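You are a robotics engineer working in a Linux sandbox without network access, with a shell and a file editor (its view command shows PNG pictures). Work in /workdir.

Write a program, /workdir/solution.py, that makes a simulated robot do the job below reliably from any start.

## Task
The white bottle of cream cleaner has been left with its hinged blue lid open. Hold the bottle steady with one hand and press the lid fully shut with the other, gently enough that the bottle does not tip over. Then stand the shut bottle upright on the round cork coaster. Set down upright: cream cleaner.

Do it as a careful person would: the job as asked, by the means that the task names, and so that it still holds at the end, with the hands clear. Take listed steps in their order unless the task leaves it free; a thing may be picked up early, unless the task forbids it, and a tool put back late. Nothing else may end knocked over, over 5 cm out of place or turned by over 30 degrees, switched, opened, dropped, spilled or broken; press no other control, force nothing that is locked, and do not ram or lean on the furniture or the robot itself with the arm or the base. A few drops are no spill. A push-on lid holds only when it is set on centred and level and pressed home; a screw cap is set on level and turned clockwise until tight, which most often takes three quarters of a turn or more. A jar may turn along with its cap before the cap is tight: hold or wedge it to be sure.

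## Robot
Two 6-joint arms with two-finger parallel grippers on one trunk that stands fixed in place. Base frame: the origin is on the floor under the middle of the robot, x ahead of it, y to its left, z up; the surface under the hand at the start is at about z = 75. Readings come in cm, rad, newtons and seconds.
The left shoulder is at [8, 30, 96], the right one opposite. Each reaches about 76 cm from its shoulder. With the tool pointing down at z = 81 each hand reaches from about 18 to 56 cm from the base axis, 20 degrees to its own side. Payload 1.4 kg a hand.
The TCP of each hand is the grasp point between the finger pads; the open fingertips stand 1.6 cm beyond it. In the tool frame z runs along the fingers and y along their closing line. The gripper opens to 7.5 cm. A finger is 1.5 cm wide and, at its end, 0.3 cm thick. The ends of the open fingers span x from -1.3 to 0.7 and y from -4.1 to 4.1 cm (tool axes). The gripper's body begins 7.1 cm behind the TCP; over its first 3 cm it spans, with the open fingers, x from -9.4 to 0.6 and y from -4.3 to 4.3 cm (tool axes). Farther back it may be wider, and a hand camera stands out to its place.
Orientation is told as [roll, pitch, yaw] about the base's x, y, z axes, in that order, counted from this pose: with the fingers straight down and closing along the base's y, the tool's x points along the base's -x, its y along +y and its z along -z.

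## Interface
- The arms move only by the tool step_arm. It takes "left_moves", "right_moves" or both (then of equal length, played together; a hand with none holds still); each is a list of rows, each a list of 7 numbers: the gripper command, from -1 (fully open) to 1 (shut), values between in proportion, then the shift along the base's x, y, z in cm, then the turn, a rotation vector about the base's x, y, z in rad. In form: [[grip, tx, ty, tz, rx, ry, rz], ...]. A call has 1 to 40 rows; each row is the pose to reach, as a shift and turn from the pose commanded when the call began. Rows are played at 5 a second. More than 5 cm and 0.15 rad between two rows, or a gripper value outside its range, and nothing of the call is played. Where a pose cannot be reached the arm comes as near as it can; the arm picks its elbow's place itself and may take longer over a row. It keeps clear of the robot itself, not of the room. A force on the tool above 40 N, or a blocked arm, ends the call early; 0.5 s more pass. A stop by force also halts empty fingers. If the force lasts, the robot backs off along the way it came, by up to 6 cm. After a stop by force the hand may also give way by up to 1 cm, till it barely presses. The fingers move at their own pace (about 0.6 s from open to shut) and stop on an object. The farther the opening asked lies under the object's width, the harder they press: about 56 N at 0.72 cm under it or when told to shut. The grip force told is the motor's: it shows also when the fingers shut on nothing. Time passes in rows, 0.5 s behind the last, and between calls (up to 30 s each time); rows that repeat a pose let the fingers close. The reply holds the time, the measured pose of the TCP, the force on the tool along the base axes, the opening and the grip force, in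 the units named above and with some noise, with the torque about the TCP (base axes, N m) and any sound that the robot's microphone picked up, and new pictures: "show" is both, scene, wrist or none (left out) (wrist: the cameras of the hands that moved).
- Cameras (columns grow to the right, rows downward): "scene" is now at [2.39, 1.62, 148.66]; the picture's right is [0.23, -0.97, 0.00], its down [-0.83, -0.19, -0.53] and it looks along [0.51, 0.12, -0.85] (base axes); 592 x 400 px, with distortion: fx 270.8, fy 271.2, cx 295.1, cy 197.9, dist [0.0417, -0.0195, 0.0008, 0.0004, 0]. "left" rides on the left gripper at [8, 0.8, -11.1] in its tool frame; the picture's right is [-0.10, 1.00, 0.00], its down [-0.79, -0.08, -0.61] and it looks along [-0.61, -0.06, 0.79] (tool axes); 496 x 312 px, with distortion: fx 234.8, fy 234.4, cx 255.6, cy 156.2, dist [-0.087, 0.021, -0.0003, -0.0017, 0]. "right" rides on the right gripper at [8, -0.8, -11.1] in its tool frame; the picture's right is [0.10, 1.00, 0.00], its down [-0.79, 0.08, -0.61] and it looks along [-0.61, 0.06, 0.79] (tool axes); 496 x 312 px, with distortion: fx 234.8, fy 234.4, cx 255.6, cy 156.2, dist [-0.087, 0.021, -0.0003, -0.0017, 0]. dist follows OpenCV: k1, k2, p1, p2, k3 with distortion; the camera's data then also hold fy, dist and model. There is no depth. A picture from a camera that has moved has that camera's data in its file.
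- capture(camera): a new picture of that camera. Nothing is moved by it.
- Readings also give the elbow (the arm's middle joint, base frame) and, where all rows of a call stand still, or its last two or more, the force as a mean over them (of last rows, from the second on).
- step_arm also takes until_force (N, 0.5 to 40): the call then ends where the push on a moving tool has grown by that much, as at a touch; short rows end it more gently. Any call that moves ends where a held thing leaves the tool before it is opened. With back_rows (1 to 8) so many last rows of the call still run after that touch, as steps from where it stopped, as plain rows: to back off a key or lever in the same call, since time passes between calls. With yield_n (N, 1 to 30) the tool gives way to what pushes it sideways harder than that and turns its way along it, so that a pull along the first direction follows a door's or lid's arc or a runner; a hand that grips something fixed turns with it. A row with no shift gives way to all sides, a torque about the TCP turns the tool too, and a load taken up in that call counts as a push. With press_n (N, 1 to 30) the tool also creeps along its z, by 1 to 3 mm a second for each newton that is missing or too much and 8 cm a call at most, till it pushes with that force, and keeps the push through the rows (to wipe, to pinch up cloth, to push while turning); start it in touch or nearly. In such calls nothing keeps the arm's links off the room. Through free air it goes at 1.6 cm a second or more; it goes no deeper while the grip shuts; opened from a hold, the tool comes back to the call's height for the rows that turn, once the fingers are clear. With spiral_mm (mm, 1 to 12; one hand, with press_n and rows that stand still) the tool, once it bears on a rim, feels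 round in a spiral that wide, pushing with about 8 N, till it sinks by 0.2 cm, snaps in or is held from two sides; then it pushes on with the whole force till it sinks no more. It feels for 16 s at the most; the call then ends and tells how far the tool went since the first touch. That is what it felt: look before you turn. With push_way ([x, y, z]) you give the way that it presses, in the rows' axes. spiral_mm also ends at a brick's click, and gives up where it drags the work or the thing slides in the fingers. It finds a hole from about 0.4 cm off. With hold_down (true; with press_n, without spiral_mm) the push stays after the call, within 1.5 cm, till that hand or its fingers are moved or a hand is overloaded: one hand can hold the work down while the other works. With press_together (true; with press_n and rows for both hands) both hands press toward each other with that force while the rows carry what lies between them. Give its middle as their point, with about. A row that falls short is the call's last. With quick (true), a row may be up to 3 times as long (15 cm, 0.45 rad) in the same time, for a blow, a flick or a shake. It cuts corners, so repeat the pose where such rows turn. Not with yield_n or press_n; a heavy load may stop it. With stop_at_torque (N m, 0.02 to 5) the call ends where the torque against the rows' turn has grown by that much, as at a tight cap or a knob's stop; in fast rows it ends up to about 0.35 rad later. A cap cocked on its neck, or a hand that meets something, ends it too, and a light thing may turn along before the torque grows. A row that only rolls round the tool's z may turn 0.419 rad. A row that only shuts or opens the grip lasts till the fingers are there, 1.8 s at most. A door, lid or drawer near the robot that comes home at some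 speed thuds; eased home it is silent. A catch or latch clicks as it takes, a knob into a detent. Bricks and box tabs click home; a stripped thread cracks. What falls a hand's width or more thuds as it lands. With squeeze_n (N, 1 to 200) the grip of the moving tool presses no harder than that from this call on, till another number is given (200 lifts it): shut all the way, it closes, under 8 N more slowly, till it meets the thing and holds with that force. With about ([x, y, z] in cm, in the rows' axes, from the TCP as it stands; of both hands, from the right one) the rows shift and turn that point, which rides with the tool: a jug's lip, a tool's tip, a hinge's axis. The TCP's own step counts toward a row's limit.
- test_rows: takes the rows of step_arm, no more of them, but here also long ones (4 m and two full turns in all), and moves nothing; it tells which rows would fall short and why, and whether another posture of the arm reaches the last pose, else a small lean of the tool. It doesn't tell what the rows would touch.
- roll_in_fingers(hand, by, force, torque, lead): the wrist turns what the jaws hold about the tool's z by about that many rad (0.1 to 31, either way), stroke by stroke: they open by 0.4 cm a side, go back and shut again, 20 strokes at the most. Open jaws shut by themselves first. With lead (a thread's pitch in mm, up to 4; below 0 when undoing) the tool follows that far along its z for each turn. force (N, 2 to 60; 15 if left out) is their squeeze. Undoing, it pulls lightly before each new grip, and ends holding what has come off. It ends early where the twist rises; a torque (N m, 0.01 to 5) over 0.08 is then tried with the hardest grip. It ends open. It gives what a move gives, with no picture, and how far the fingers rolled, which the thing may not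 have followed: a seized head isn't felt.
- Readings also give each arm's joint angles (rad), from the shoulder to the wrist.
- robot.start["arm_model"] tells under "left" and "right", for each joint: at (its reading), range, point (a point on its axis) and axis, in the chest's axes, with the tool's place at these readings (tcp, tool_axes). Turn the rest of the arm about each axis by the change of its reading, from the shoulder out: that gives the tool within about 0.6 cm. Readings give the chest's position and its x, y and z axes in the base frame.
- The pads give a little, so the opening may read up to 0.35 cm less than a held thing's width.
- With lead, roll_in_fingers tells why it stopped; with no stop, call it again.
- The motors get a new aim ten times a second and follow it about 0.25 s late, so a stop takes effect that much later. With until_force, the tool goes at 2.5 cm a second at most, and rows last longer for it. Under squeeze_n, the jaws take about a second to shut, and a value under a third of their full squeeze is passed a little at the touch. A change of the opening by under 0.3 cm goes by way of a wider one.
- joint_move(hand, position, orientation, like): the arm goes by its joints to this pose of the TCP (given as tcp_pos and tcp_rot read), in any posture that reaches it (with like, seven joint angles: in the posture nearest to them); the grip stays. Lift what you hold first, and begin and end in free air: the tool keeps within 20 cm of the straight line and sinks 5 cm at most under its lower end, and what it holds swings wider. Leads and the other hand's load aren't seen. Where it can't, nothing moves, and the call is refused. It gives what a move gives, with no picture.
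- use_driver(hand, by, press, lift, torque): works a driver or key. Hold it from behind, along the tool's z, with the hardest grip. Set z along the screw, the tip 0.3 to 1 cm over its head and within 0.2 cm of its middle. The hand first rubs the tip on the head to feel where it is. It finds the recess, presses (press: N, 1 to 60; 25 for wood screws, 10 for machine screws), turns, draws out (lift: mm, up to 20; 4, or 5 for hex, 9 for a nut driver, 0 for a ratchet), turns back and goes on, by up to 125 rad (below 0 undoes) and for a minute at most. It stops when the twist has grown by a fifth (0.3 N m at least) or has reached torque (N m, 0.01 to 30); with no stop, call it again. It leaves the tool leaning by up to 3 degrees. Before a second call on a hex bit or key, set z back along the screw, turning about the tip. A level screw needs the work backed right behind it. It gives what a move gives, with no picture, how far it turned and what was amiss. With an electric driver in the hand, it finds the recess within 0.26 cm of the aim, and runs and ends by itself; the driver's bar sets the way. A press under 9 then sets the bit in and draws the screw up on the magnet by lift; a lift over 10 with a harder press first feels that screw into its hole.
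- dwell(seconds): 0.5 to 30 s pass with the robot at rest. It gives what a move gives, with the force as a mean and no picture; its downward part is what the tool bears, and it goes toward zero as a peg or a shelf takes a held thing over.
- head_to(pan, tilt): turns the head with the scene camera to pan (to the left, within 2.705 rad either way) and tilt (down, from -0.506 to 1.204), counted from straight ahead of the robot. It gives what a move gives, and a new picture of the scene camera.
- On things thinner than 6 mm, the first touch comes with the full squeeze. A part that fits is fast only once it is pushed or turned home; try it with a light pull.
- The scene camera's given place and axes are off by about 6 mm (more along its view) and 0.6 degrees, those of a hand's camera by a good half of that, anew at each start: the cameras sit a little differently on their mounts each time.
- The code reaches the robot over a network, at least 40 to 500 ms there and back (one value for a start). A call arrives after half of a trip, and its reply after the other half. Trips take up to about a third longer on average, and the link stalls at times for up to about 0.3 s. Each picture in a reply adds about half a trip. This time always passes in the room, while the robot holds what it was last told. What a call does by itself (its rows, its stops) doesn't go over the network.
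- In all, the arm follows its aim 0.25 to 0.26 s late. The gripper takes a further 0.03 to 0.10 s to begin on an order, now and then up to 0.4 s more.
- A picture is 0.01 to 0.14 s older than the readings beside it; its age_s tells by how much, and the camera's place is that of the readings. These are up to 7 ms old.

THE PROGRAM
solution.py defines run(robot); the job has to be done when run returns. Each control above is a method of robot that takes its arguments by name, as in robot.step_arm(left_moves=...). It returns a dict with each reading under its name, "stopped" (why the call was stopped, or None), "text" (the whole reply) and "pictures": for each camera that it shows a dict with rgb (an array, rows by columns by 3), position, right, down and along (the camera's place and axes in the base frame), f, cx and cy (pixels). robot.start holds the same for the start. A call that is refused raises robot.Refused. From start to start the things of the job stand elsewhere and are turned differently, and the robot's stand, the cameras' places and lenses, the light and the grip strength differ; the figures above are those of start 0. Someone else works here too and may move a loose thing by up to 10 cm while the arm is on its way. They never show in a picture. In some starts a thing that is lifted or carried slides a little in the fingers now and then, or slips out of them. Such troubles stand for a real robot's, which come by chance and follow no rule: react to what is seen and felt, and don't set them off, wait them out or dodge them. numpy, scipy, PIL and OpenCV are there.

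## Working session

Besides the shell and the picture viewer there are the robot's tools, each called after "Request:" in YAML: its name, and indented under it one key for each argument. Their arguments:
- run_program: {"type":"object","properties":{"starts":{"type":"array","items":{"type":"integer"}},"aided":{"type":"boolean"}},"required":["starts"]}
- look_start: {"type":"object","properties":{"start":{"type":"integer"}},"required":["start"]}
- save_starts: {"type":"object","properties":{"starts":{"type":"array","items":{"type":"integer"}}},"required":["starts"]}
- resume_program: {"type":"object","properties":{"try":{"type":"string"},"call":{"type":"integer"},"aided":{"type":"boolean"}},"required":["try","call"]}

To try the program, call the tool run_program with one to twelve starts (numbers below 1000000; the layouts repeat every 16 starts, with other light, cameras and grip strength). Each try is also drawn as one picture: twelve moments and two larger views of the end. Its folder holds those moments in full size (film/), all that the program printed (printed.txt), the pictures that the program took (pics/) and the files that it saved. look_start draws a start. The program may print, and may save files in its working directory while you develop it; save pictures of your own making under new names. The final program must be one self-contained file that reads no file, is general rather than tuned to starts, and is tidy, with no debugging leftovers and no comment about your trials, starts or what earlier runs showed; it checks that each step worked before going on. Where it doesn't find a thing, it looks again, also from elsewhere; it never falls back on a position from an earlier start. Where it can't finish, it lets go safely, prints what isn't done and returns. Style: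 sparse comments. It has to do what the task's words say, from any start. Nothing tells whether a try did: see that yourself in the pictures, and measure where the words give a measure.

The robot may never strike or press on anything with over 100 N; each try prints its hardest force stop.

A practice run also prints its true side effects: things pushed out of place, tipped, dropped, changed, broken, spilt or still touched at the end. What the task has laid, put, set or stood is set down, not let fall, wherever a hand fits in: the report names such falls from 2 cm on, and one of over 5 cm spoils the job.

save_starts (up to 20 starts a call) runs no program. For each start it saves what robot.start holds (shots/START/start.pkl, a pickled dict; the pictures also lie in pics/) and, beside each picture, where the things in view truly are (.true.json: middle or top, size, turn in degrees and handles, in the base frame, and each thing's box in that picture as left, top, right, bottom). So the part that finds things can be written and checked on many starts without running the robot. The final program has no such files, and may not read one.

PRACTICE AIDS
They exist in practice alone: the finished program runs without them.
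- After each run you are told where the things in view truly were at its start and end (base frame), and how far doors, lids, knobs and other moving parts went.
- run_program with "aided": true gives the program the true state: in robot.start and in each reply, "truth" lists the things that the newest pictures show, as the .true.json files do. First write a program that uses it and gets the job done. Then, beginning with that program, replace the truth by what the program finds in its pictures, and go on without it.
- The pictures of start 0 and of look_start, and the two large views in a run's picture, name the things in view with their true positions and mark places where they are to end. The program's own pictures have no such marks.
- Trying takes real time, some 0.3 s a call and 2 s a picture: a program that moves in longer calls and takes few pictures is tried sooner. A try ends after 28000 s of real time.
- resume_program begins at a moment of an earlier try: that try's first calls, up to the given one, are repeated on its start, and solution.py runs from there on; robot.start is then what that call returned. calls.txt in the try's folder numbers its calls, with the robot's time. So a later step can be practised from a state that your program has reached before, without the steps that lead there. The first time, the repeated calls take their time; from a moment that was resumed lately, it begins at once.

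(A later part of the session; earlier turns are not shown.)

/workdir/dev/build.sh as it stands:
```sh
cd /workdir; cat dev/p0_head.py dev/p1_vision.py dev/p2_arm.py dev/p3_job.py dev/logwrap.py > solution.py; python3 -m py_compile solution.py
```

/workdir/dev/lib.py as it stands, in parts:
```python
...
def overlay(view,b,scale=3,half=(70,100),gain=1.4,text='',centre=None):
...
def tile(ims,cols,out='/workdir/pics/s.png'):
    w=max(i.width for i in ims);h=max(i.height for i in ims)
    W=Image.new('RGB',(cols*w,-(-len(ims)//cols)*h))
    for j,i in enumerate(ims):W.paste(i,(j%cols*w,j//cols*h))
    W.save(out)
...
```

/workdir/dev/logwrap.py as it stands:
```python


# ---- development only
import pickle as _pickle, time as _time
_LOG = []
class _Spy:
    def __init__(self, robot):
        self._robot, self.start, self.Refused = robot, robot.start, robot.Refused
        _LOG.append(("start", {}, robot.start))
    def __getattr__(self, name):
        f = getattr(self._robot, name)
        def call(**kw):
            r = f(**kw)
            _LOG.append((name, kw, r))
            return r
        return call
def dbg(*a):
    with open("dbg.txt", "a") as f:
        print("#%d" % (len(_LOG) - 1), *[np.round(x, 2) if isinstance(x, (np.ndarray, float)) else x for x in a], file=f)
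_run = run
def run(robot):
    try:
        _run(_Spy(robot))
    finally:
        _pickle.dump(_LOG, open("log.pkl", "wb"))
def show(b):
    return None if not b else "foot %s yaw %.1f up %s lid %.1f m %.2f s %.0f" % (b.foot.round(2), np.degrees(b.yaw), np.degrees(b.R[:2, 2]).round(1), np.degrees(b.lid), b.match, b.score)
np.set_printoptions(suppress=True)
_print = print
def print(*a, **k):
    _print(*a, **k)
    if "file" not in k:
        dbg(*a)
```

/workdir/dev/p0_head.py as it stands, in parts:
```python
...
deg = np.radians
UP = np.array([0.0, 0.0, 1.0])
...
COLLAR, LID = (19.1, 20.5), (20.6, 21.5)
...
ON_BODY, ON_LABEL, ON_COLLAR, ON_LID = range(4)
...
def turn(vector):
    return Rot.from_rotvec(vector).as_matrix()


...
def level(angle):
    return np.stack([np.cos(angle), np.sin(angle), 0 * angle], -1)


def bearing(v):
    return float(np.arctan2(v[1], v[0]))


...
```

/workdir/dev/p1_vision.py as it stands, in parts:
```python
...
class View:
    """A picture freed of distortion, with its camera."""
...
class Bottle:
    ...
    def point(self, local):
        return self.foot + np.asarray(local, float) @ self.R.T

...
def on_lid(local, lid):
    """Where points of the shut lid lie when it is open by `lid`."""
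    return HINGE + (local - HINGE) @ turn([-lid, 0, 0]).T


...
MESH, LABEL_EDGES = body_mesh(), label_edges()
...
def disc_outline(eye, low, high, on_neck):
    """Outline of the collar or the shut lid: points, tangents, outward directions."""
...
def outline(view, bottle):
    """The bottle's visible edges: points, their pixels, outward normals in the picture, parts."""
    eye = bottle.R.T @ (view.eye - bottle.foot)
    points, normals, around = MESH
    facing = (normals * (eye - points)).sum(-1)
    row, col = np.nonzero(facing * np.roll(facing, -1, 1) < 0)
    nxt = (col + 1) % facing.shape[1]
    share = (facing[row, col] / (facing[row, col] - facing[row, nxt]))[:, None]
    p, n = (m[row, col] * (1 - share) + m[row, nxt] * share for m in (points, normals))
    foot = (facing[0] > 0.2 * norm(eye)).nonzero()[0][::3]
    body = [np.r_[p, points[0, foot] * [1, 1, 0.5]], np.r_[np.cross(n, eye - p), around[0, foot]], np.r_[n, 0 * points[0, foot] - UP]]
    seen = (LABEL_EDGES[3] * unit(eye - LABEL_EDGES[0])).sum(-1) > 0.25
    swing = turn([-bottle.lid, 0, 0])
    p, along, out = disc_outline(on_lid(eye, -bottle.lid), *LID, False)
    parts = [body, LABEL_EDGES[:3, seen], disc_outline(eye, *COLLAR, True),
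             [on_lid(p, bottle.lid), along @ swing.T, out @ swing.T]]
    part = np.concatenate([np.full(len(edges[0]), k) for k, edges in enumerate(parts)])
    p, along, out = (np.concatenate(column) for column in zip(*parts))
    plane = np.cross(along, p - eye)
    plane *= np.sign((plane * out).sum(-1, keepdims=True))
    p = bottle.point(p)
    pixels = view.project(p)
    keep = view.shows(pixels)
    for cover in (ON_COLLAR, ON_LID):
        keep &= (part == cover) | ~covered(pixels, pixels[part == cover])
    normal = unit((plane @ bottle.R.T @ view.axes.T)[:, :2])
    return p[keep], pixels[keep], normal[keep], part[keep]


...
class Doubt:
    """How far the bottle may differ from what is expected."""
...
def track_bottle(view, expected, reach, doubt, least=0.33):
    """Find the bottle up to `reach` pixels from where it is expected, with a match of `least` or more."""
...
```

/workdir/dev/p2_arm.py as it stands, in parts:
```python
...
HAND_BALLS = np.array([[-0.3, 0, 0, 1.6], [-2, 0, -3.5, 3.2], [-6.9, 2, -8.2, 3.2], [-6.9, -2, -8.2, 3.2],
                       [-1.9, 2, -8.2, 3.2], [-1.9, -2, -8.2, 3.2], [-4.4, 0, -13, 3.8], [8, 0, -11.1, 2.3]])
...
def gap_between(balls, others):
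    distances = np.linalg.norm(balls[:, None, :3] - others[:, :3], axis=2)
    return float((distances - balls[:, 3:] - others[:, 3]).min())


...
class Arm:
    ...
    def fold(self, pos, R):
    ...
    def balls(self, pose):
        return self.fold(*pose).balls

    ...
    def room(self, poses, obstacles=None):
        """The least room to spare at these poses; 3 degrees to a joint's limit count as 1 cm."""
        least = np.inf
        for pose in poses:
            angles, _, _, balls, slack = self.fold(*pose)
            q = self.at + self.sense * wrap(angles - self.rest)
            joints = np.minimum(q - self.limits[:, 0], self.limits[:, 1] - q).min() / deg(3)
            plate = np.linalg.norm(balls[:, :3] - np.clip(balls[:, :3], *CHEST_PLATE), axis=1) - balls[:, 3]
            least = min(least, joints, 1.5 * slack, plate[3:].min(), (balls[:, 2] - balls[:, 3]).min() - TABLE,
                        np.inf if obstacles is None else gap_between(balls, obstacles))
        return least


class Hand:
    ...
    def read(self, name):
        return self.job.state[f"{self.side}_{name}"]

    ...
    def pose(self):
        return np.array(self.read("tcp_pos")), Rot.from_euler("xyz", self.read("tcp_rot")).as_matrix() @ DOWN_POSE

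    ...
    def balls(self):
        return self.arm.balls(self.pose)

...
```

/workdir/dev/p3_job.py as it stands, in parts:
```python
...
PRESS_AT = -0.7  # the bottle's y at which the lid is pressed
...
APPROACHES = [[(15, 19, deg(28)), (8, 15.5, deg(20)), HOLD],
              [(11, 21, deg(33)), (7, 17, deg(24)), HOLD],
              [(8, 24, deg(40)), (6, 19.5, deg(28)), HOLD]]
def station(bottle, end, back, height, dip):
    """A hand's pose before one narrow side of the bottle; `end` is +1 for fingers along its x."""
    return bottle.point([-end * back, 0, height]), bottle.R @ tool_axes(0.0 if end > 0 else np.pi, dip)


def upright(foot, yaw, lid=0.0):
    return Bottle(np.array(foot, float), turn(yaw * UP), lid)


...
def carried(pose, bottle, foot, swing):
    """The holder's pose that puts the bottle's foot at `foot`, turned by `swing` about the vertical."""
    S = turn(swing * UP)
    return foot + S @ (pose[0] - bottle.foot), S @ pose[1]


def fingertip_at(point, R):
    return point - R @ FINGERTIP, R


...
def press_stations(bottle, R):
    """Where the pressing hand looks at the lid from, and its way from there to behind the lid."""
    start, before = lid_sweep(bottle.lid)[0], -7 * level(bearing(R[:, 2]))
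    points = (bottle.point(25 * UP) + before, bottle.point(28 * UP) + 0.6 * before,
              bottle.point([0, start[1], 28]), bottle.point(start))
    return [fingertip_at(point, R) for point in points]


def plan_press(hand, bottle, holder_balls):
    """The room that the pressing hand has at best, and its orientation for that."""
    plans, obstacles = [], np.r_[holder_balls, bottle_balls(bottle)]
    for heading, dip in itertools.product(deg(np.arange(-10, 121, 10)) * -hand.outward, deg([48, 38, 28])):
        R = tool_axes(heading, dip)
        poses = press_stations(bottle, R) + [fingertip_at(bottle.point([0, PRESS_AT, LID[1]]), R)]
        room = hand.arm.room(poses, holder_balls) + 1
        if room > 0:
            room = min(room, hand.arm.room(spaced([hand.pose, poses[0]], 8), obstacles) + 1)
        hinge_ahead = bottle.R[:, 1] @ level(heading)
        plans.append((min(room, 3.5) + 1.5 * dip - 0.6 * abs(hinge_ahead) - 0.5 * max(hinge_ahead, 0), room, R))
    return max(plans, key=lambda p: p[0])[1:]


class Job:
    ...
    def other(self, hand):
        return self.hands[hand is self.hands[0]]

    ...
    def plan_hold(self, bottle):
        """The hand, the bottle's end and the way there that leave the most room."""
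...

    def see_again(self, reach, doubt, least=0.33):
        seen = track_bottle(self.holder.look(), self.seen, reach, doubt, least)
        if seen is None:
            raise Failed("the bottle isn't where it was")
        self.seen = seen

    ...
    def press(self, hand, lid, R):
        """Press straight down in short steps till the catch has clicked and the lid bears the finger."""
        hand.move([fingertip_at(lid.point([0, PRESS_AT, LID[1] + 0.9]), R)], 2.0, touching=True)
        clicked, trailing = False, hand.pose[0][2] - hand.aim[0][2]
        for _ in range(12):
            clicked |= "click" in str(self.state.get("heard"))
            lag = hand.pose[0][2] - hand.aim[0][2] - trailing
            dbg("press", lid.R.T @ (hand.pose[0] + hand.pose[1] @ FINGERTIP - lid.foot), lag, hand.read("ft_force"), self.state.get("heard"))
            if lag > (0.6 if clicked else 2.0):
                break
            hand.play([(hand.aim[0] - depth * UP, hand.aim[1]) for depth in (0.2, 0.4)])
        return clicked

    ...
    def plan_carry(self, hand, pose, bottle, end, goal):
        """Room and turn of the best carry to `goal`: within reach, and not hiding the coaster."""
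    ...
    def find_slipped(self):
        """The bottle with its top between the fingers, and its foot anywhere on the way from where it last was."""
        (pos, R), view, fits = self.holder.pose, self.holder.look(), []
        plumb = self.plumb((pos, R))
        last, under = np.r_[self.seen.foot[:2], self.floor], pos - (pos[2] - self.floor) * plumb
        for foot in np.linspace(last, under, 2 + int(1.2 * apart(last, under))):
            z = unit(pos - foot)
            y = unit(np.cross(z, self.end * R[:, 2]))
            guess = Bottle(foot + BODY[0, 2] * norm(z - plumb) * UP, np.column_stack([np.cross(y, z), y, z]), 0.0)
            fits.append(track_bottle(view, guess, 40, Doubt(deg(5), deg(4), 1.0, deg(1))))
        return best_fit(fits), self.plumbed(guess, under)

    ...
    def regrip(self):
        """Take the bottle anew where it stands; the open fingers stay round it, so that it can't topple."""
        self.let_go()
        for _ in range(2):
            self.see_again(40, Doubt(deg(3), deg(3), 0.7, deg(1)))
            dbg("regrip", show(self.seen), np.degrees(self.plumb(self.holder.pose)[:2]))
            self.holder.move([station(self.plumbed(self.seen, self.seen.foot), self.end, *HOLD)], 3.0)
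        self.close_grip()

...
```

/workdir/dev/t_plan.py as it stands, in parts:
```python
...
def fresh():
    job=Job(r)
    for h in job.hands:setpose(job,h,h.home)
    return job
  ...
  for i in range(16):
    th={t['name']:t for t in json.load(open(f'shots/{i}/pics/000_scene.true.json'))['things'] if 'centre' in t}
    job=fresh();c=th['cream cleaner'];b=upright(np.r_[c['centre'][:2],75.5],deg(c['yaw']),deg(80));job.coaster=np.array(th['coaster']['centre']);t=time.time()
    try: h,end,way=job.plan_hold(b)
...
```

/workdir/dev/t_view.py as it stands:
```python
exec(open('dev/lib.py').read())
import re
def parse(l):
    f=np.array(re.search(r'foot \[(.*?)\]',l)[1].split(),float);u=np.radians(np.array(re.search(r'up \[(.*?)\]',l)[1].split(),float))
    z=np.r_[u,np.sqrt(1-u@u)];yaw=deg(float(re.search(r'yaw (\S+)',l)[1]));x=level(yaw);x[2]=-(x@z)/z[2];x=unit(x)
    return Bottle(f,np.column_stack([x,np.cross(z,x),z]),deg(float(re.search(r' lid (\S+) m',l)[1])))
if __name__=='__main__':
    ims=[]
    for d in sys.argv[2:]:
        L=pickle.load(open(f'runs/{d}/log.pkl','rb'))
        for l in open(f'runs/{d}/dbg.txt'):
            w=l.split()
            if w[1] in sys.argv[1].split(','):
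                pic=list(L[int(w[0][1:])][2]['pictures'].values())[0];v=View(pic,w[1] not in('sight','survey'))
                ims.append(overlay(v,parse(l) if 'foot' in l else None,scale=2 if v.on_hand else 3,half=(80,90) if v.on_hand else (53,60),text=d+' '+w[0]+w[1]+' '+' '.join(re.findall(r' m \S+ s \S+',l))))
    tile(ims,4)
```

```bash
cd /workdir && sed -n '/press plan/,/miss/p' runs/023_start104/dbg.txt | cut -c1-170; sed -n '/press plan/,/miss/p' runs/023_start105/dbg.txt | cut -c1-170; python dev/t_view.py lid,slipped,regrip 023_start104 023_start105
```

```text
#13 press plan 3.45 -60.0 48.0
#14 left move err [-0.02 -0.04  0.08] [0.35 0.2  0.3 ] load 0.0 0.76 lead 0.34 None
#15 lid foot [51.57 -5.8  73.49] yaw 77.1 up [ 3.5 -2.5] lid 79.4 m 0.76 s 36 [ 5.02  6.65 26.3 ]
#15 width 4.52 32.3 rise 0.0
#16 grip foot [51.91 -6.84 76.34] yaw 79.8 up [-1.2 -1.8] lid 81.3 m 0.81 s 28 [ 0.07  0.28 11.46]
#17 left move err [-0.02  0.09 -0.52] [ 0.28  0.56 -0.12] load 0.0 0.23 lead 0.73 None
#18 lid foot [52.25 -5.87 73.75] yaw 77.6 up [ 3.  -2.3] lid 79.5 m 0.81 s 33 [-0.03  5.38 22.92]
#19 left move err [-0.14  0.08 -0.31] [0.76 0.64 0.03] load 0.0 2.21 lead 0.27 None
#20 lid foot [50.98 -4.32 72.57] yaw 77.5 up [ 5.1 -4.1] lid 31.2 m 0.89 s 34 [-0.6  -0.98 23.85]
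#21 left move err [ 1.41 -1.15  3.78] [-5.   -6.96 -0.56] load 0.0 -7.08 lead 3.99 click
#21 press [-0.7  -2.07 26.53] 0.0 [1.2, -1.8, 2.4] click
#22 press [-0.2  -0.74 23.72] -2.13 [-4.8, 3.5, -1.5] None
#23 press [-0.17 -0.84 23.7 ] -1.76 [0.2, -1.2, 2.0] None
#24 press [-0.31 -1.31 23.64] -1.5 [3.2, -1.7, 2.5] None
#25 press [-0.44 -1.56 23.62] -1.16 [4.0, -2.9, 4.5] None
#26 press [-0.63 -1.96 23.65] -0.8 [5.4, -3.1, 4.2] None
#27 press [-0.75 -2.22 23.54] -0.56 [7.7, -5.8, 5.7] None
#28 press [-0.74 -2.34 23.42] -0.29 [4.7, -2.6, 3.9] None
#29 press [-0.9  -2.47 23.31] -0.04 [10.1, -6.1, 6.2] None
#30 press [-0.85 -2.6  23.19] 0.23 [5.5, -2.2, 5.3] None
#31 press [-0.93 -2.72 23.12] 0.53 [5.7, -4.0, 6.0] None
#32 press [-0.94 -2.77 23.08] 0.88 [3.3, -2.5, 6.3] None
#33 left move err [ 0.22 -0.06  0.31] [-0.88 -0.65  0.24] load 0.0 -1.29 lead 0.33 None
#34 lid foot [51.75 -5.33 73.66] yaw 77.4 up [ 3.3 -2.7] lid 0.5 m 0.79 s 30 [ 4.73  4.49 24.71]
#34 after True foot [51.75 -5.33 73.66] yaw 77.4 up [ 3.3 -2.7] lid 0.5 m 0.79 s 30
#35 left move err [ 0.03 -0.24  0.49] [ 0.55 -0.92 -0.34] load 0.0 -0.27 lead 0.77 None
#35 width 4.52 32.5 rise 0.0
#36 grip foot [51.97 -6.84 76.3 ] yaw 79.6 up [-1.4 -1.5] lid 0.0 m 0.68 s 29 [ 0.07  0.33 11.49]
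#37 sight foot [51.42 -6.06 73.98] yaw 78.4 up [ 1.1 -0.2] lid -0.2 m 0.50 s 65 [51.71 13.66 75.6 ] expected [51.53 -5.83 75.  ]
#37 miss 19.74 0.0
#11 press plan 2.8 -60.0 48.0
#12 left move err [ 0.09 -0.02  0.  ] [-0.18 -0.25  0.18] load 0.0 -0.49 lead 0.34 None
#13 lid foot [50.9  -6.62 75.29] yaw 10.1 up [-1.2 -1.1] lid 79.1 m 0.58 s 29 [-1.35  7.53 25.08]
#13 width 4.48 33.1 rise 0.0
#14 grip foot [51.13 -5.48 75.9 ] yaw 9.7 up [-1.2 -3.1] lid 79.7 m 0.71 s 31 [ 0.21  0.12 12.29]
#15 left move err [-0.13  0.13 -0.45] [ 0.4   0.68 -0.33] load 0.0 0.6 lead 0.67 None
#16 lid foot [51.12 -6.34 75.37] yaw 10.1 up [-1.2 -1.1] lid 78.5 m 0.52 s 20 [-0.37  4.84 23.19]
#17 left move err [0.03 0.   0.61] [-0.34 -0.78  0.13] load 0.0 -0.59 lead 0.87 None
#18 lid foot [50.89 -6.37 75.35] yaw 10.2 up [-0.9 -1.1] lid 30.9 m 0.69 s 19 [ 0.16 -0.69 23.43]
#19 left move err [ 0.06 -0.2  -0.39] [0.1  0.06 0.01] load 0.0 -0.09 lead 0.45 click
#19 press [ 0.02 -0.91 22.01] 0.0 [-7.5, 4.9, -2.1] click
#20 press [ 0.   -1.   21.88] 0.27 [4.7, -2.4, 4.0] None
#21 press [ 0.04 -1.11 21.87] 0.65 [4.7, -2.6, 4.6] None
#22 left move err [ 0.01 -0.05 -0.58] [ 0.25  0.94 -0.03] load 0.0 0.61 lead 0.79 None
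#23 lid foot [51.02 -6.47 75.38] yaw 10.1 up [-0.7 -1. ] lid 1.0 m 0.52 s 22 [-2.76  6.4  24.26]
#23 after True foot [51.02 -6.47 75.38] yaw 10.1 up [-0.7 -1. ] lid 1.0 m 0.52 s 22
#24 left move err [-0.15  0.03  0.22] [ 0.48 -0.4  -0.03] load 0.0 0.03 lead 0.42 None
#24 width 4.48 32.2 rise 0.0
#25 grip foot [51.14 -5.48 75.89] yaw 9.8 up [-1.1 -3.1] lid -0.0 m 0.64 s 32 [ 0.2   0.11 12.3 ]
#26 sight None [42.52  8.87 75.6 ] expected [51.74 -5.34 75.  ]
#26 miss 16.94 0.0
```

View /workdir/pics/s.png

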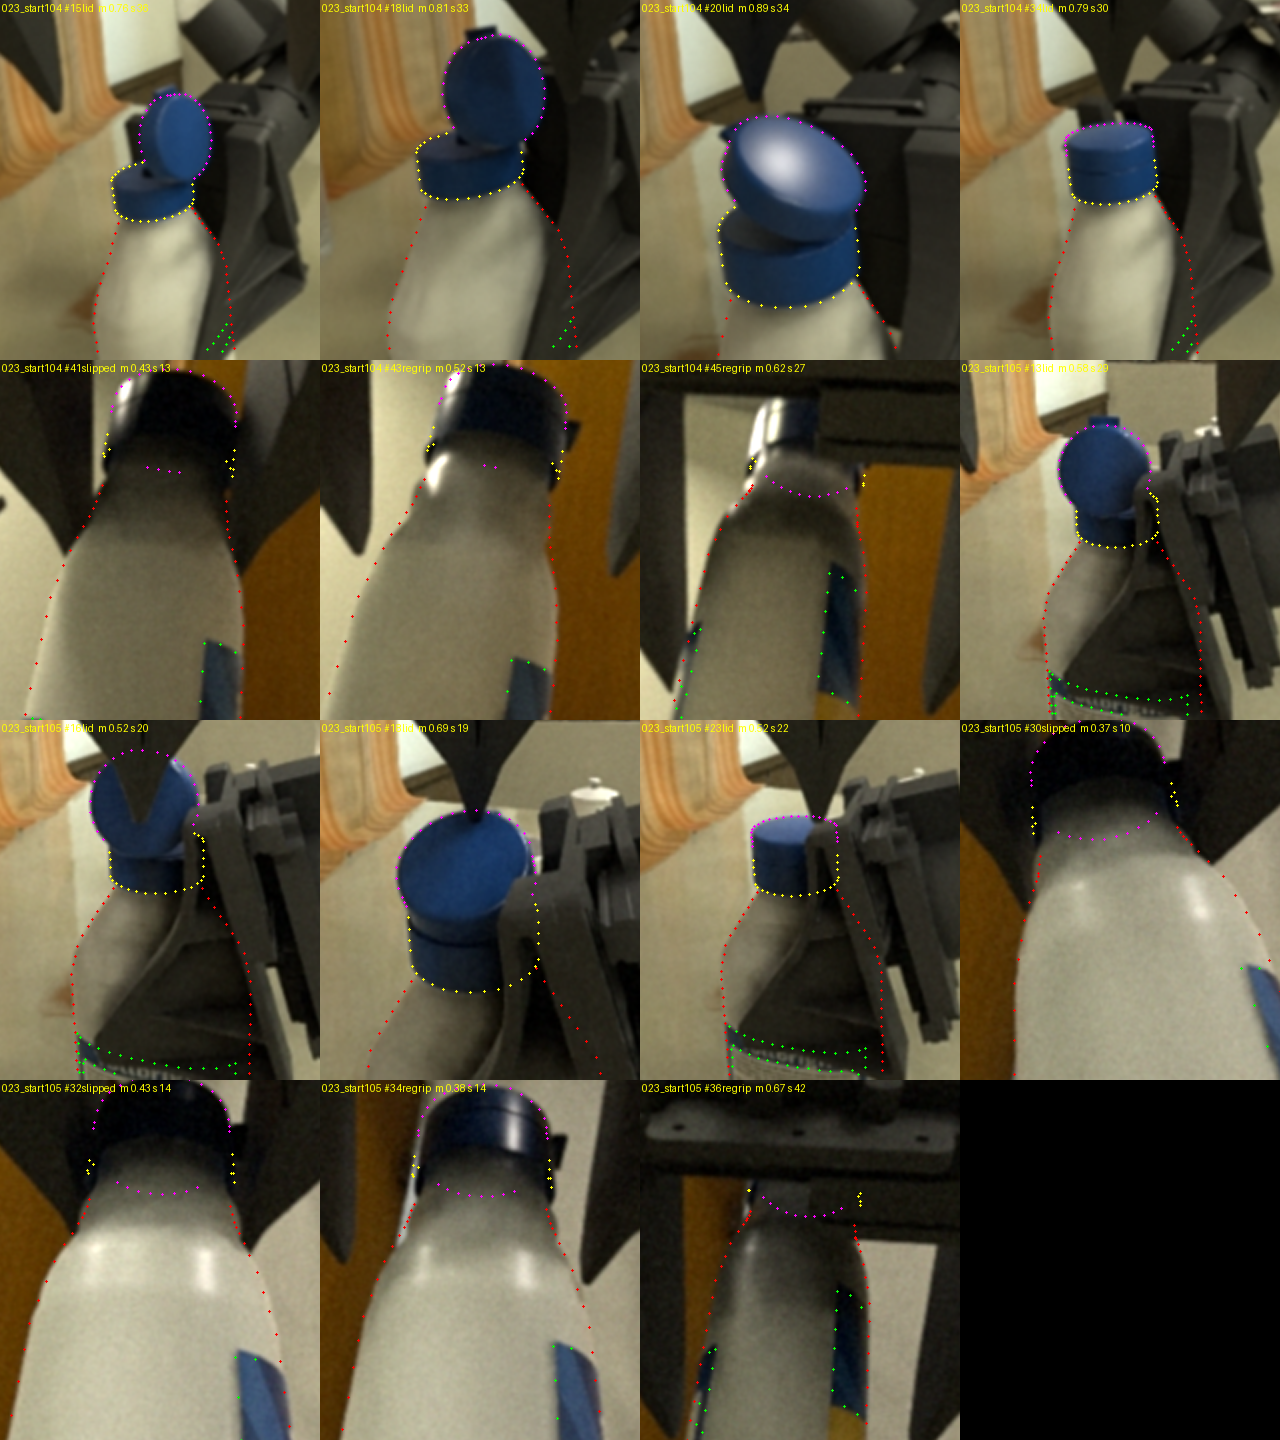

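```bash
cd /workdir && python - <<'EOF'
import pickle,numpy as np
np.set_printoptions(precision=2,suppress=True,linewidth=170)
L=pickle.load(open('runs/023_start104/log.pkl','rb'))
for k in (17,19,21,22,23):
    n,kw,r=L[k]
    print(k,n,r['time_s'],'L',r['left_tcp_pos'],r['left_tcp_rot'],r['left_joint angles'],'R',r['right_tcp_pos'],r['right_tcp_rot'],r['stopped'])
    if k in(19,21): print(np.array(kw['left_moves'])[:,1:].T)
print(L[21][2]['text'])
EOF
sed -n 17,25p runs/023_start104/calls.txt; ls runs/023_start104/film
```

```text
17 step_arm 39.1 L [47.73, -4.87, 98.27] [-0.008, -0.724, -1.044] [0.637, 0.625, 0.0, 1.108, 0.73, 1.297, -0.312] R [51.41, -7.08, 87.79] [-0.011, -1.335, 1.395] None
19 step_arm 43.3 L [53.5, -6.04, 97.47] [-0.004, -0.716, -1.044] [0.593, 1.028, 0.0, 0.415, 1.035, 1.278, -0.351] R [51.41, -7.08, 87.79] [-0.012, -1.335, 1.396] None
[[ 0.34  0.68  1.14  1.62  2.19  2.81  3.46  4.08  4.65  5.14  5.59  5.94  6.18]
 [-0.02  0.05  0.08 -0.11 -0.27 -0.4  -0.54 -0.67 -0.78 -0.88 -0.97 -1.04 -1.09]
 [ 0.38  0.16  0.31  0.23  0.15  0.05  0.06 -0.02 -0.23 -0.48 -0.66 -0.81 -0.91]
 [-0.    0.    0.   -0.   -0.   -0.   -0.   -0.   -0.   -0.   -0.   -0.   -0.  ]
 [-0.   -0.   -0.   -0.   -0.   -0.   -0.   -0.   -0.   -0.   -0.   -0.   -0.  ]
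 [ 0.    0.    0.   -0.   -0.   -0.   -0.   -0.   -0.   -0.   -0.   -0.   -0.  ]]
21 step_arm 46.1 L [54.62, -6.42, 99.86] [0.096, -0.867, -1.126] [0.581, 0.819, 0.0, 0.798, 0.7, 1.255, -0.36] R [51.35, -7.01, 87.77] [-0.049, -1.335, 1.438] None
[[-0.06 -0.12 -0.19 -0.25 -0.31 -0.34]
 [ 0.1   0.24  0.41  0.57  0.71  0.8 ]
 [ 0.36  0.11 -0.19 -0.48 -0.73 -0.89]
 [-0.01 -0.01 -0.01 -0.01 -0.02 -0.02]
 [-0.01 -0.01 -0.01 -0.02 -0.02 -0.02]
 [-0.   -0.   -0.   -0.   -0.   -0.  ]]
22 step_arm 47.4 L [53.29, -5.53, 97.33] [0.021, -0.779, -1.07] [0.581, 0.833, 0.0, 0.819, 0.766, 1.255, -0.36] R [51.36, -7.02, 87.77] [-0.047, -1.335, 1.437] None
23 step_arm 48.7 L [53.38, -5.52, 97.3] [0.025, -0.782, -1.071] [0.581, 0.829, 0.0, 0.827, 0.757, 1.255, -0.36] R [51.36, -7.02, 87.77] [-0.047, -1.335, 1.437] None
time_s: 46.1
left_tcp_pos: [54.62, -6.42, 99.86]
left_tcp_rot: [0.096, -0.867, -1.126]
left_ft_force: [1.2, -1.8, 2.4]
left_wrist_torque: [-0.02, -0.07, 0.03]
left_gripper_width: 0.0
left_finger_force: 38.7
left_joint angles: [0.581, 0.819, 0.0, 0.798, 0.7, 1.255, -0.36]
left_elbow: [23.81, 18.3, 114.09]
right_tcp_pos: [51.35, -7.01, 87.77]
right_tcp_rot: [-0.049, -1.335, 1.438]
right_ft_force: [1.8, -0.1, 0.1]
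right_wrist_torque: [0.18, -0.03, 0.09]
right_gripper_width: 4.52
right_finger_force: 31.9
right_joint angles: [0.188, 0.665, 0.0, 1.873, -0.384, 0.436, -0.552]
right_elbow: [24.0, -26.62, 116.79]
left joints allow a turn about the tool's z of: [1.745, -2.443]
chest position: [-0.02, 0.01, 96.02]
chest axes: [[1.0, 0.0, 0.0], [0.0, 1.0, 0.0], [0.0, 0.0, 1.0]]
head pan, tilt: [0.086, 0.991]
heard: click
17 39.1 s step_arm
18 39.5 s capture
19 43.3 s step_arm
20 43.6 s capture
21 46.1 s step_arm
22 47.4 s step_arm
23 48.7 s step_arm
24 49.9 s step_arm
25 51.2 s step_arm
00_0s.png
01_15s.png
02_26s.png
03_46s.png
04_56s.png
05_71s.png
06_82s.png
07_100s.png
08_112s.png
09_124s.png
10_134s.png
11_149s.png
```

```bash
cd /workdir && cat > dev/t_plan4.py <<'EOF'
import sys; sys.path.insert(0,'dev')
from t_plan import *
for i in range(16):
    th={t['name']:t for t in json.load(open(f'shots/{i}/pics/000_scene.true.json'))['things'] if 'centre' in t}
    job=fresh();c=th['cream cleaner'];b=upright(np.r_[c['centre'][:2],75.5],deg(c['yaw']),deg(80));job.coaster=np.array(th['coaster']['centre'])
    h,end,way=job.plan_hold(b);poses=[station(b,end,*s) for s in way];o=job.other(h)
    room,R=plan_press(o,b,h.arm.balls(poses[-1]));pp=press_stations(b,R)+[fingertip_at(b.point([0,PRESS_AT,LID[1]]),R)]
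    cr,sw=job.plan_carry(h,poses[-1],b,end,job.coaster);last=carried(poses[-1],b,job.coaster+UP*.8,sw)
    sl=lambda h,ps:min(h.arm.fold(*p).slack for p in ps)
    hd=np.degrees(bearing(poses[-1][1][:,2]))
    print('%2d'%i,h.side[0],'head %4.0f way %d slack %4.1f | press room %.1f head %4.0f dip %.0f hinge %4.1f slack %4.1f gap %.1f | carry room %.1f final %4.0f slack %.1f'%(hd,APPROACHES.index(way),sl(h,poses),room,np.degrees(bearing(R[:,2])),np.degrees(np.arcsin(-R[2,2])),b.R[:,1]@level(bearing(R[:,2])),sl(o,pp),min(gap_between(o.arm.balls(p),h.arm.balls(poses[-1])) for p in pp),cr,hd+np.degrees(sw),sl(h,[last])))
EOF
python dev/t_plan4.py; sed -i 's/joints, 1.5 \* slack, plate/joints, 0.7 * slack, plate/' dev/p2_arm.py; sh dev/build.sh; echo; python dev/t_plan4.py
```

```text
 0 l head  -13 way 0 slack 23.8 | press room 3.1 head   80 dip 48 hinge -1.0 slack  3.3 gap 2.1 | carry room 3.2 final  -33 slack 35.5
 1 l head    0 way 1 slack 13.4 | press room 3.0 head   90 dip 48 hinge -1.0 slack  5.5 gap 2.0 | carry room 5.9 final  -60 slack 32.8
 2 l head  -13 way 0 slack 20.5 | press room 2.5 head   50 dip 48 hinge  0.9 slack  1.5 gap 1.5 | carry room 3.7 final  -23 slack 35.3
 3 l head  -77 way 0 slack 14.0 | press room 3.6 head   80 dip 38 hinge  0.4 slack  2.1 gap 2.6 | carry room 5.9 final  -77 slack 19.9
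 4 l head  -87 way 0 slack 14.2 | press room 3.5 head   90 dip 48 hinge -0.1 slack  3.1 gap 2.5 | carry room 3.6 final  -77 slack 18.4
 5 l head  -76 way 0 slack  6.0 | press room 3.6 head   70 dip 38 hinge -0.6 slack  1.7 gap 2.7 | carry room 5.9 final  -76 slack 21.5
 6 r head   72 way 0 slack 21.0 | press room 3.5 head  -80 dip 48 hinge -0.5 slack  3.4 gap 2.5 | carry room 5.9 final   72 slack 10.9
 7 r head   19 way 1 slack 27.5 | press room 3.2 head  -90 dip 48 hinge -0.9 slack  4.0 gap 2.2 | carry room 5.9 final   69 slack 14.6
 8 r head   81 way 0 slack  8.7 | press room 3.7 head  -70 dip 38 hinge -0.5 slack  3.6 gap 2.7 | carry room 5.9 final   81 slack 7.3
 9 r head   12 way 0 slack 24.4 | press room 2.8 head  -60 dip 48 hinge -1.0 slack  2.2 gap 1.8 | carry room 5.9 final   72 slack 20.9
10 l head  -97 way 0 slack  5.2 | press room 3.5 head   80 dip 48 hinge -0.1 slack  3.8 gap 2.5 | carry room 5.0 final  -77 slack 19.1
11 l head  -29 way 0 slack 19.6 | press room 2.4 head   30 dip 48 hinge  0.9 slack  1.1 gap 1.4 | carry room 5.6 final  -39 slack 32.5
12 r head   25 way 0 slack 21.0 | press room 3.0 head  -70 dip 38 hinge -1.0 slack  1.4 gap 2.0 | carry room 5.4 final   35 slack 4.1
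13 l head  -44 way 0 slack 20.3 | press room 3.3 head   80 dip 48 hinge -0.8 slack  3.5 gap 2.3 | carry room 5.9 final  -44 slack 28.9
14 l head  -11 way 0 slack 14.8 | press room 2.5 head   50 dip 48 hinge  0.9 slack  1.2 gap 1.5 | carry room 5.9 final  -31 slack 27.8
15 r head    6 way 1 slack 28.7 | press room 2.9 head -100 dip 28 hinge  1.0 slack  1.9 gap 1.9 | carry room 5.9 final   76 slack 11.2

 0 l head  -13 way 0 slack 23.8 | press room 3.1 head   80 dip 48 hinge -1.0 slack  3.3 gap 2.1 | carry room 3.2 final  -33 slack 35.5
 1 l head    0 way 1 slack 13.4 | press room 3.0 head   90 dip 48 hinge -1.0 slack  5.5 gap 2.0 | carry room 5.9 final  -60 slack 32.8
 2 l head  -13 way 0 slack 20.5 | press room 2.3 head   40 dip 48 hinge  0.8 slack  1.9 gap 1.3 | carry room 3.7 final  -23 slack 35.3
 3 l head  -77 way 0 slack 14.0 | press room 3.5 head   70 dip 38 hinge  0.5 slack  4.8 gap 2.5 | carry room 5.9 final  -77 slack 19.9
 4 l head  -87 way 0 slack 14.2 | press room 3.5 head   80 dip 48 hinge -0.2 slack  5.6 gap 2.5 | carry room 3.6 final  -77 slack 18.4
 5 l head  -76 way 0 slack  6.0 | press room 3.6 head   60 dip 38 hinge -0.7 slack  4.7 gap 2.6 | carry room 5.9 final  -76 slack 21.5
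 6 r head   72 way 0 slack 21.0 | press room 3.4 head  -80 dip 48 hinge -0.5 slack  3.4 gap 2.5 | carry room 5.9 final   72 slack 10.9
 7 r head   19 way 1 slack 27.5 | press room 3.2 head  -90 dip 48 hinge -0.9 slack  4.0 gap 2.2 | carry room 5.9 final   69 slack 14.6
 8 r head   81 way 0 slack  8.7 | press room 3.5 head  -70 dip 38 hinge -0.5 slack  3.6 gap 2.7 | carry room 4.7 final   81 slack 7.3
 9 r head   12 way 0 slack 24.4 | press room 2.7 head  -50 dip 48 hinge -0.9 slack  2.9 gap 1.7 | carry room 5.9 final   72 slack 20.9
10 l head  -97 way 0 slack  5.2 | press room 3.5 head   80 dip 48 hinge -0.1 slack  3.8 gap 2.5 | carry room 5.0 final  -77 slack 19.1
11 l head  -29 way 0 slack 19.6 | press room 3.0 head   80 dip 28 hinge  0.9 slack  3.4 gap 2.0 | carry room 5.6 final  -39 slack 32.5
12 r head   25 way 0 slack 21.0 | press room 2.7 head  -60 dip 38 hinge -1.0 slack  3.1 gap 1.7 | carry room 2.5 final   35 slack 4.1
13 l head  -44 way 0 slack 20.3 | press room 3.3 head   80 dip 48 hinge -0.8 slack  3.5 gap 2.3 | carry room 5.9 final  -44 slack 28.9
14 l head  -11 way 0 slack 14.8 | press room 2.6 head   70 dip 38 hinge  1.0 slack  2.6 gap 1.6 | carry room 5.9 final  -31 slack 27.8
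15 l head    6 way 1 slack  5.8 | press room 2.8 head   80 dip 48 hinge -1.0 slack  7.9 gap 1.8 | carry room 4.4 final  -34 slack 34.6
```

```bash
cd /workdir && python - <<'EOF'
import sys,glob; sys.path.insert(0,'dev')
from t_plan import *
for d in sorted(glob.glob('runs/02[0-3]_*')):
    L=pickle.load(open(d+'/log.pkl','rb'));t=open(d+'/dbg.txt').read().split('\n')
    l=next(l for l in t if ' press [' in l);k=int(l.split()[0][1:]);side=list(L[k][1])[0].split('_')[0]
    job=fresh();h=job.hands[side=='right'];out=[]
    for j in range(k-4,k+3):
        if L[j][0]=='step_arm': job.state=L[j][2];out.append('%.1f/%.2f'%(h.arm.fold(*h.pose).slack,h.read('joint angles')[3]))
    print(d[5:],int(d.split('start')[1])%16,next(l for l in t if 'press plan' in l).split()[3:],*out)
EOF
```

```text
020_start12 12 ['3.16', '-80.0', '28.0'] 5.5/1.17 2.2/0.83 2.4/0.85 2.4/0.86 2.5/0.87
020_start14 14 ['1.76', '60.0', '48.0'] 3.3/0.96 6.5/1.25 6.5/1.26 6.7/1.27 6.9/1.29
020_start6 6 ['4.31', '-80.0', '48.0'] 8.1/1.38 3.1/0.94 3.5/0.98 3.7/1.00 3.9/1.02
020_start9 9 ['1.39', '-70.0', '48.0'] 2.8/0.90 0.2/0.41 0.5/0.50 0.7/0.56 0.8/0.60
021_start1 1 ['4.05', '50.0', '48.0'] 15.9/1.86 14.8/1.80 14.6/1.78 14.6/1.78 14.8/1.79
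021_start17 1 ['3.7', '80.0', '48.0'] 11.8/1.62 11.2/1.59 11.3/1.59 11.4/1.59 11.6/1.61
021_start20 4 ['4.01', '-90.0', '48.0'] 7.9/1.37 4.3/1.07 4.7/1.11 4.8/1.11 5.1/1.13
021_start23 7 ['2.4', '-90.0', '48.0'] 7.6/1.34 5.0/1.13 5.4/1.16 5.5/1.17 5.7/1.19
021_start24 8 ['3.43', '-70.0', '38.0'] 7.3/1.32 2.9/0.92 2.9/0.91 3.0/0.93 3.3/0.95
021_start25 9 ['3.01', '-50.0', '48.0'] 4.4/1.06 1.5/0.72 1.8/0.78 1.8/0.78 2.0/0.79
021_start26 10 ['3.33', '-80.0', '38.0'] 8.7/1.42 4.5/1.07 4.6/1.09 4.7/1.10 4.9/1.11
021_start31 15 ['2.35', '-100.0', '28.0'] 3.4/0.97 7.6/1.34 7.3/1.32 7.3/1.32 7.5/1.33
022_start1 1 ['3.01', '90.0', '48.0'] 9.3/1.46 8.7/1.42 8.7/1.43 9.0/1.44 9.0/1.44
022_start14 14 ['2.44', '50.0', '48.0'] 4.0/1.04 7.6/1.34 8.0/1.37 8.3/1.39 8.5/1.40
022_start24 8 ['3.68', '-70.0', '38.0'] 7.4/1.32 3.1/0.94 2.9/0.92 3.1/0.94 3.3/0.96
022_start9 9 ['2.92', '-70.0', '48.0'] 2.6/0.88 0.0/0.29 0.4/0.50 0.6/0.54 0.7/0.58
023_start1 1 ['3.01', '90.0', '48.0'] 9.1/1.44 8.6/1.42 8.6/1.42 8.8/1.43 9.0/1.44
023_start101 5 ['3.35', '50.0', '48.0'] 7.7/1.35 3.5/0.98 3.4/0.97 3.6/0.99 3.7/1.00
023_start102 6 ['3.5', '-80.0', '48.0'] 7.5/1.33 3.2/0.94 3.4/0.97 3.5/0.98 3.6/0.99
023_start103 7 ['3.23', '-90.0', '48.0'] 7.2/1.31 4.8/1.11 5.2/1.15 5.4/1.17 5.5/1.17
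023_start104 8 ['3.45', '-60.0', '48.0'] 4.8/1.11 0.1/0.41 2.0/0.80 2.1/0.82 2.2/0.83
023_start105 9 ['2.8', '-60.0', '48.0'] 4.5/1.08 1.7/0.76 2.0/0.80 2.0/0.81 2.1/0.82
```

```bash
cd /workdir && python - <<'EOF'
p='dev/p3_job.py';s=open(p).read()
s=s.replace('''        hinge_ahead = bottle.R[:, 1] @ level(heading)
        plans.append((min(room, 3.5) + 1.5 * dip - 0.6 * abs(hinge_ahead) - 0.5 * max(hinge_ahead, 0), room, R))
''','''        camera = poses[0][0] + R @ HAND_BALLS[-1, :3]
        clear = gap_between(holder_balls, np.c_[np.linspace(bottle.point(20 * UP), camera, 12), np.zeros(12)])
        hinge_ahead = bottle.R[:, 1] @ level(heading)
        awkward = 0.6 * abs(hinge_ahead) + 0.5 * max(hinge_ahead, 0)
        plans.append((min(room, 3.5) + 0.4 * min(clear, 2.4) + 1.5 * dip - awkward, room, R))
''')
s=s.replace('"""The room that the pressing hand has at best, and its orientation for that."""','"""Room and orientation of the pressing hand: clear of the holder, steep, and with the lid in sight."""')
s=s.replace("clicked, trailing = False, hand.pose[0][2] - hand.aim[0][2]","clicked, trailing = False, np.clip(hand.pose[0][2] - hand.aim[0][2], -0.7, 0.7)")
s=s.replace("fits.append(track_bottle(view, guess, 40, Doubt(deg(5), deg(4), 1.0, deg(1))))","fits.append(track_bottle(view, guess, 40, Doubt(deg(5), deg(4), 1.0, deg(1)), 0.25))")
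s=s.replace("self.see_again(40, Doubt(deg(3), deg(3), 0.7, deg(1)))","self.see_again(40, Doubt(deg(3), deg(3), 0.7, deg(1)), 0.3)")
s=s.replace("def see_again(self, reach, doubt, least=0.33)","def see_again(self, reach, doubt, least)")
open(p,'w').write(s)
p='dev/p1_vision.py';s=open(p).read()
old=s[s.index("    swing = turn([-bottle.lid, 0, 0])"):s.index("    part = np.concatenate([np.full(")]
new='''    parts = [body, LABEL_EDGES[:3, seen]]
    if bottle.lid < deg(10) and eye[2] < COLLAR[0]:  # from below, collar and shut lid look like one
        parts.append(disc_outline(eye, COLLAR[0], LID[1], True))
    else:
        swing = turn([-bottle.lid, 0, 0])
        p, along, out = disc_outline(on_lid(eye, -bottle.lid), *LID, False)
        parts += [disc_outline(eye, *COLLAR, True), [on_lid(p, bottle.lid), along @ swing.T, out @ swing.T]]
'''
s=s.replace(old,new).replace("for cover in (ON_COLLAR, ON_LID):","for cover in range(ON_COLLAR, len(parts)):")
open(p,'w').write(s)
EOF
sh dev/build.sh; python dev/t_plan4.py
cat > dev/t_refit.py <<'EOF'
import sys; sys.path.insert(0,'dev')
from t_view import *
ims=[]
for d in sorted(glob.glob('runs/02[0-3]_*')):
    L=pickle.load(open(f'{d}/log.pkl','rb'));last=None
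    for l in open(f'{d}/dbg.txt'):
        w=l.split()
        if w[1] in('slipped','regrip','released') and 'foot' in l:
            v=View(list(L[int(w[0][1:])][2]['pictures'].values())[0],True);b=parse(l)
            n=track_bottle(v,b,20,Doubt(deg(3),deg(3),.7,deg(1)),0)
            print(d[5:],w[0],w[1],'m %.2f>%.2f'%(b.match or float(re.search(r' m (\S+)',l)[1]),n.match),'d12',(n.point(12*UP)-b.point(12*UP)).round(2),'dup',np.degrees(n.R[:2,2]-b.R[:2,2]).round(1))
            if w[1]!='released': ims.append(overlay(v,n,scale=2,half=(80,90),text=d[5:]+w[0]+' %.2f'%n.match))
tile(ims[:12],4)
EOF
python dev/t_refit.py
```

```text
 0 l head  -13 way 0 slack 23.8 | press room 3.1 head   80 dip 48 hinge -1.0 slack  3.3 gap 2.1 | carry room 3.2 final  -33 slack 35.5
 1 l head    0 way 1 slack 13.4 | press room 3.0 head   90 dip 48 hinge -1.0 slack  5.5 gap 2.0 | carry room 5.9 final  -60 slack 32.8
 2 l head  -13 way 0 slack 20.5 | press room 2.6 head   70 dip 38 hinge  1.0 slack  3.6 gap 1.6 | carry room 3.7 final  -23 slack 35.3
 3 l head  -77 way 0 slack 14.0 | press room 3.5 head   70 dip 38 hinge  0.5 slack  4.8 gap 2.5 | carry room 5.9 final  -77 slack 19.9
 4 l head  -87 way 0 slack 14.2 | press room 3.5 head   80 dip 48 hinge -0.2 slack  5.6 gap 2.5 | carry room 3.6 final  -77 slack 18.4
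 5 l head  -76 way 0 slack  6.0 | press room 3.6 head   60 dip 38 hinge -0.7 slack  4.7 gap 2.6 | carry room 5.9 final  -76 slack 21.5
 6 r head   72 way 0 slack 21.0 | press room 3.4 head  -80 dip 48 hinge -0.5 slack  3.4 gap 2.5 | carry room 5.9 final   72 slack 10.9
 7 r head   19 way 1 slack 27.5 | press room 3.2 head  -90 dip 48 hinge -0.9 slack  4.0 gap 2.2 | carry room 5.9 final   69 slack 14.6
 8 r head   81 way 0 slack  8.7 | press room 3.5 head  -70 dip 38 hinge -0.5 slack  3.6 gap 2.7 | carry room 4.7 final   81 slack 7.3
 9 r head   12 way 0 slack 24.4 | press room 2.5 head  -60 dip 48 hinge -1.0 slack  2.2 gap 1.8 | carry room 5.9 final   72 slack 20.9
10 l head  -97 way 0 slack  5.2 | press room 3.5 head   80 dip 48 hinge -0.1 slack  3.8 gap 2.5 | carry room 5.0 final  -77 slack 19.1
11 l head  -29 way 0 slack 19.6 | press room 3.0 head   80 dip 28 hinge  0.9 slack  3.4 gap 2.0 | carry room 5.6 final  -39 slack 32.5
12 r head   25 way 0 slack 21.0 | press room 2.7 head  -60 dip 38 hinge -1.0 slack  3.1 gap 1.7 | carry room 2.5 final   35 slack 4.1
13 l head  -44 way 0 slack 20.3 | press room 3.3 head   80 dip 48 hinge -0.8 slack  3.5 gap 2.3 | carry room 5.9 final  -44 slack 28.9
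14 l head  -11 way 0 slack 14.8 | press room 2.6 head   70 dip 38 hinge  1.0 slack  2.6 gap 1.6 | carry room 5.9 final  -31 slack 27.8
15 l head    6 way 1 slack  5.8 | press room 2.8 head   80 dip 48 hinge -1.0 slack  7.9 gap 1.8 | carry room 4.4 final  -34 slack 34.6
020_start12 #36 released m 0.62>0.77 d12 [-0.07 -0.05  0.07] dup [-1.  -0.5]
020_start14 #31 slipped m 0.68>0.68 d12 [-0.05  0.02  0.  ] dup [ 0.1 -0.1]
020_start14 #33 slipped m 0.61>0.67 d12 [ 0.   -0.01  0.05] dup [ 0.4 -0.2]
020_start14 #35 released m 0.71>0.71 d12 [-0.03  0.01  0.1 ] dup [ 1.  -0.3]
020_start14 #62 released m 0.65>0.85 d12 [ 0.    0.01 -0.01] dup [-0.   0.1]
020_start6 #44 released m 0.66>0.83 d12 [-0.01  0.01  0.01] dup [-0.1 -0.4]
020_start9 #40 released m 0.65>0.68 d12 [-0.02  0.03 -0.05] dup [0.2 0.8]
021_start1 #33 slipped m 0.41>0.38 d12 [-0.  0.  0.] dup [0.  0.1]
021_start1 #35 released m 0.58>0.49 d12 [-0.03  0.   -0.  ] dup [ 0.2 -0. ]
021_start1 #64 released m 0.66>0.80 d12 [ 0.07 -0.07 -0.05] dup [ 0.6 -0.8]
021_start17 #42 released m 0.70>0.84 d12 [ 0.11 -0.09 -0.08] dup [ 1. -1.]
021_start20 #47 released m 0.68>0.78 d12 [ 0.    0.01 -0.01] dup [-0.   0.3]
021_start23 #43 released m 0.72>0.88 d12 [ 0.   -0.03  0.02] dup [-0.  -0.2]
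021_start24 #33 released m 0.64>0.07 d12 [-0.22 -0.36 -1.4 ] dup [0.3 3.6]
021_start24 #64 released m 0.73>0.90 d12 [-0.01 -0.02  0.02] dup [-0.  -0.2]
021_start25 #40 released m 0.57>0.69 d12 [-0.   -0.02  0.02] dup [-0.2 -0.4]
021_start26 #50 released m 0.70>0.87 d12 [ 0.01 -0.02 -0.  ] dup [ 0.  -0.3]
021_start31 #47 released m 0.57>0.64 d12 [-0.01 -0.06 -0.24] dup [-0.3 -0.9]
022_start1 #42 slipped m 0.55>0.58 d12 [-0.   -0.01  0.03] dup [-0.1  0.3]
022_start1 #44 slipped m 0.56>0.59 d12 [ 0.01 -0.03  0.02] dup [0.1 0.2]
022_start1 #46 regrip m 0.65>0.64 d12 [-0.01  0.01 -0.  ] dup [ 0.1 -0. ]
022_start1 #48 regrip m 0.61>0.74 d12 [ 0.06 -0.02  0.23] dup [ 0.7 -0.2]
022_start1 #70 released m 0.67>0.86 d12 [ 0.04 -0.39 -0.06] dup [ 1.2 -1.5]
022_start14 #63 released m 0.57>0.71 d12 [-0.01 -0.   -0.02] dup [ 0.3 -0.1]
022_start24 #50 released m 0.64>0.79 d12 [ 0.   -0.01  0.  ] dup [ 0.  -0.2]
022_start9 #48 released m 0.62>0.67 d12 [-0.02  0.02 -0.02] dup [0.1 0.4]
023_start1 #51 released m 0.65>0.67 d12 [ 0.02 -0.   -0.  ] dup [ 0.1 -0.1]
023_start101 #51 released m 0.63>0.76 d12 [ 0.01 -0.   -0.  ] dup [ 0.  -0.1]
023_start101 #75 released m 0.64>0.77 d12 [-0.01 -0.    0.  ] dup [-0.  -0.1]
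023_start102 #49 released m 0.61>0.67 d12 [ 0.    0.01 -0.  ] dup [-0.   0.1]
023_start103 #44 released m 0.66>0.85 d12 [-0.01 -0.01  0.  ] dup [-0.1 -0.2]
023_start104 #41 slipped m 0.43>0.40 d12 [-0.    0.02 -0.1 ] dup [ 0.  -0.8]
023_start104 #43 regrip m 0.52>0.48 d12 [-0.03 -0.    0.02] dup [ 0.5 -0. ]
023_start104 #45 regrip m 0.62>0.69 d12 [ 0.   -0.02  0.01] dup [ 0.  -0.3]
023_start104 #71 released m 0.61>0.62 d12 [ 0.01 -0.    0.  ] dup [ 0.1 -0.1]
023_start105 #30 slipped m 0.37>0.39 d12 [ 0.01 -0.03 -0.03] dup [-0.3 -0.1]
023_start105 #32 slipped m 0.43>0.44 d12 [-0.   -0.03  0.03] dup [0.3 0.1]
023_start105 #34 regrip m 0.38>0.43 d12 [ 0.02 -0.01  0.  ] dup [0.1 0. ]
023_start105 #36 regrip m 0.67>0.83 d12 [-0.01  0.02  0.02] dup [-0.3 -0.2]
023_start105 #58 released m 0.64>0.72 d12 [-0.01 -0.01 -0.01] dup [-0. -0.]
```

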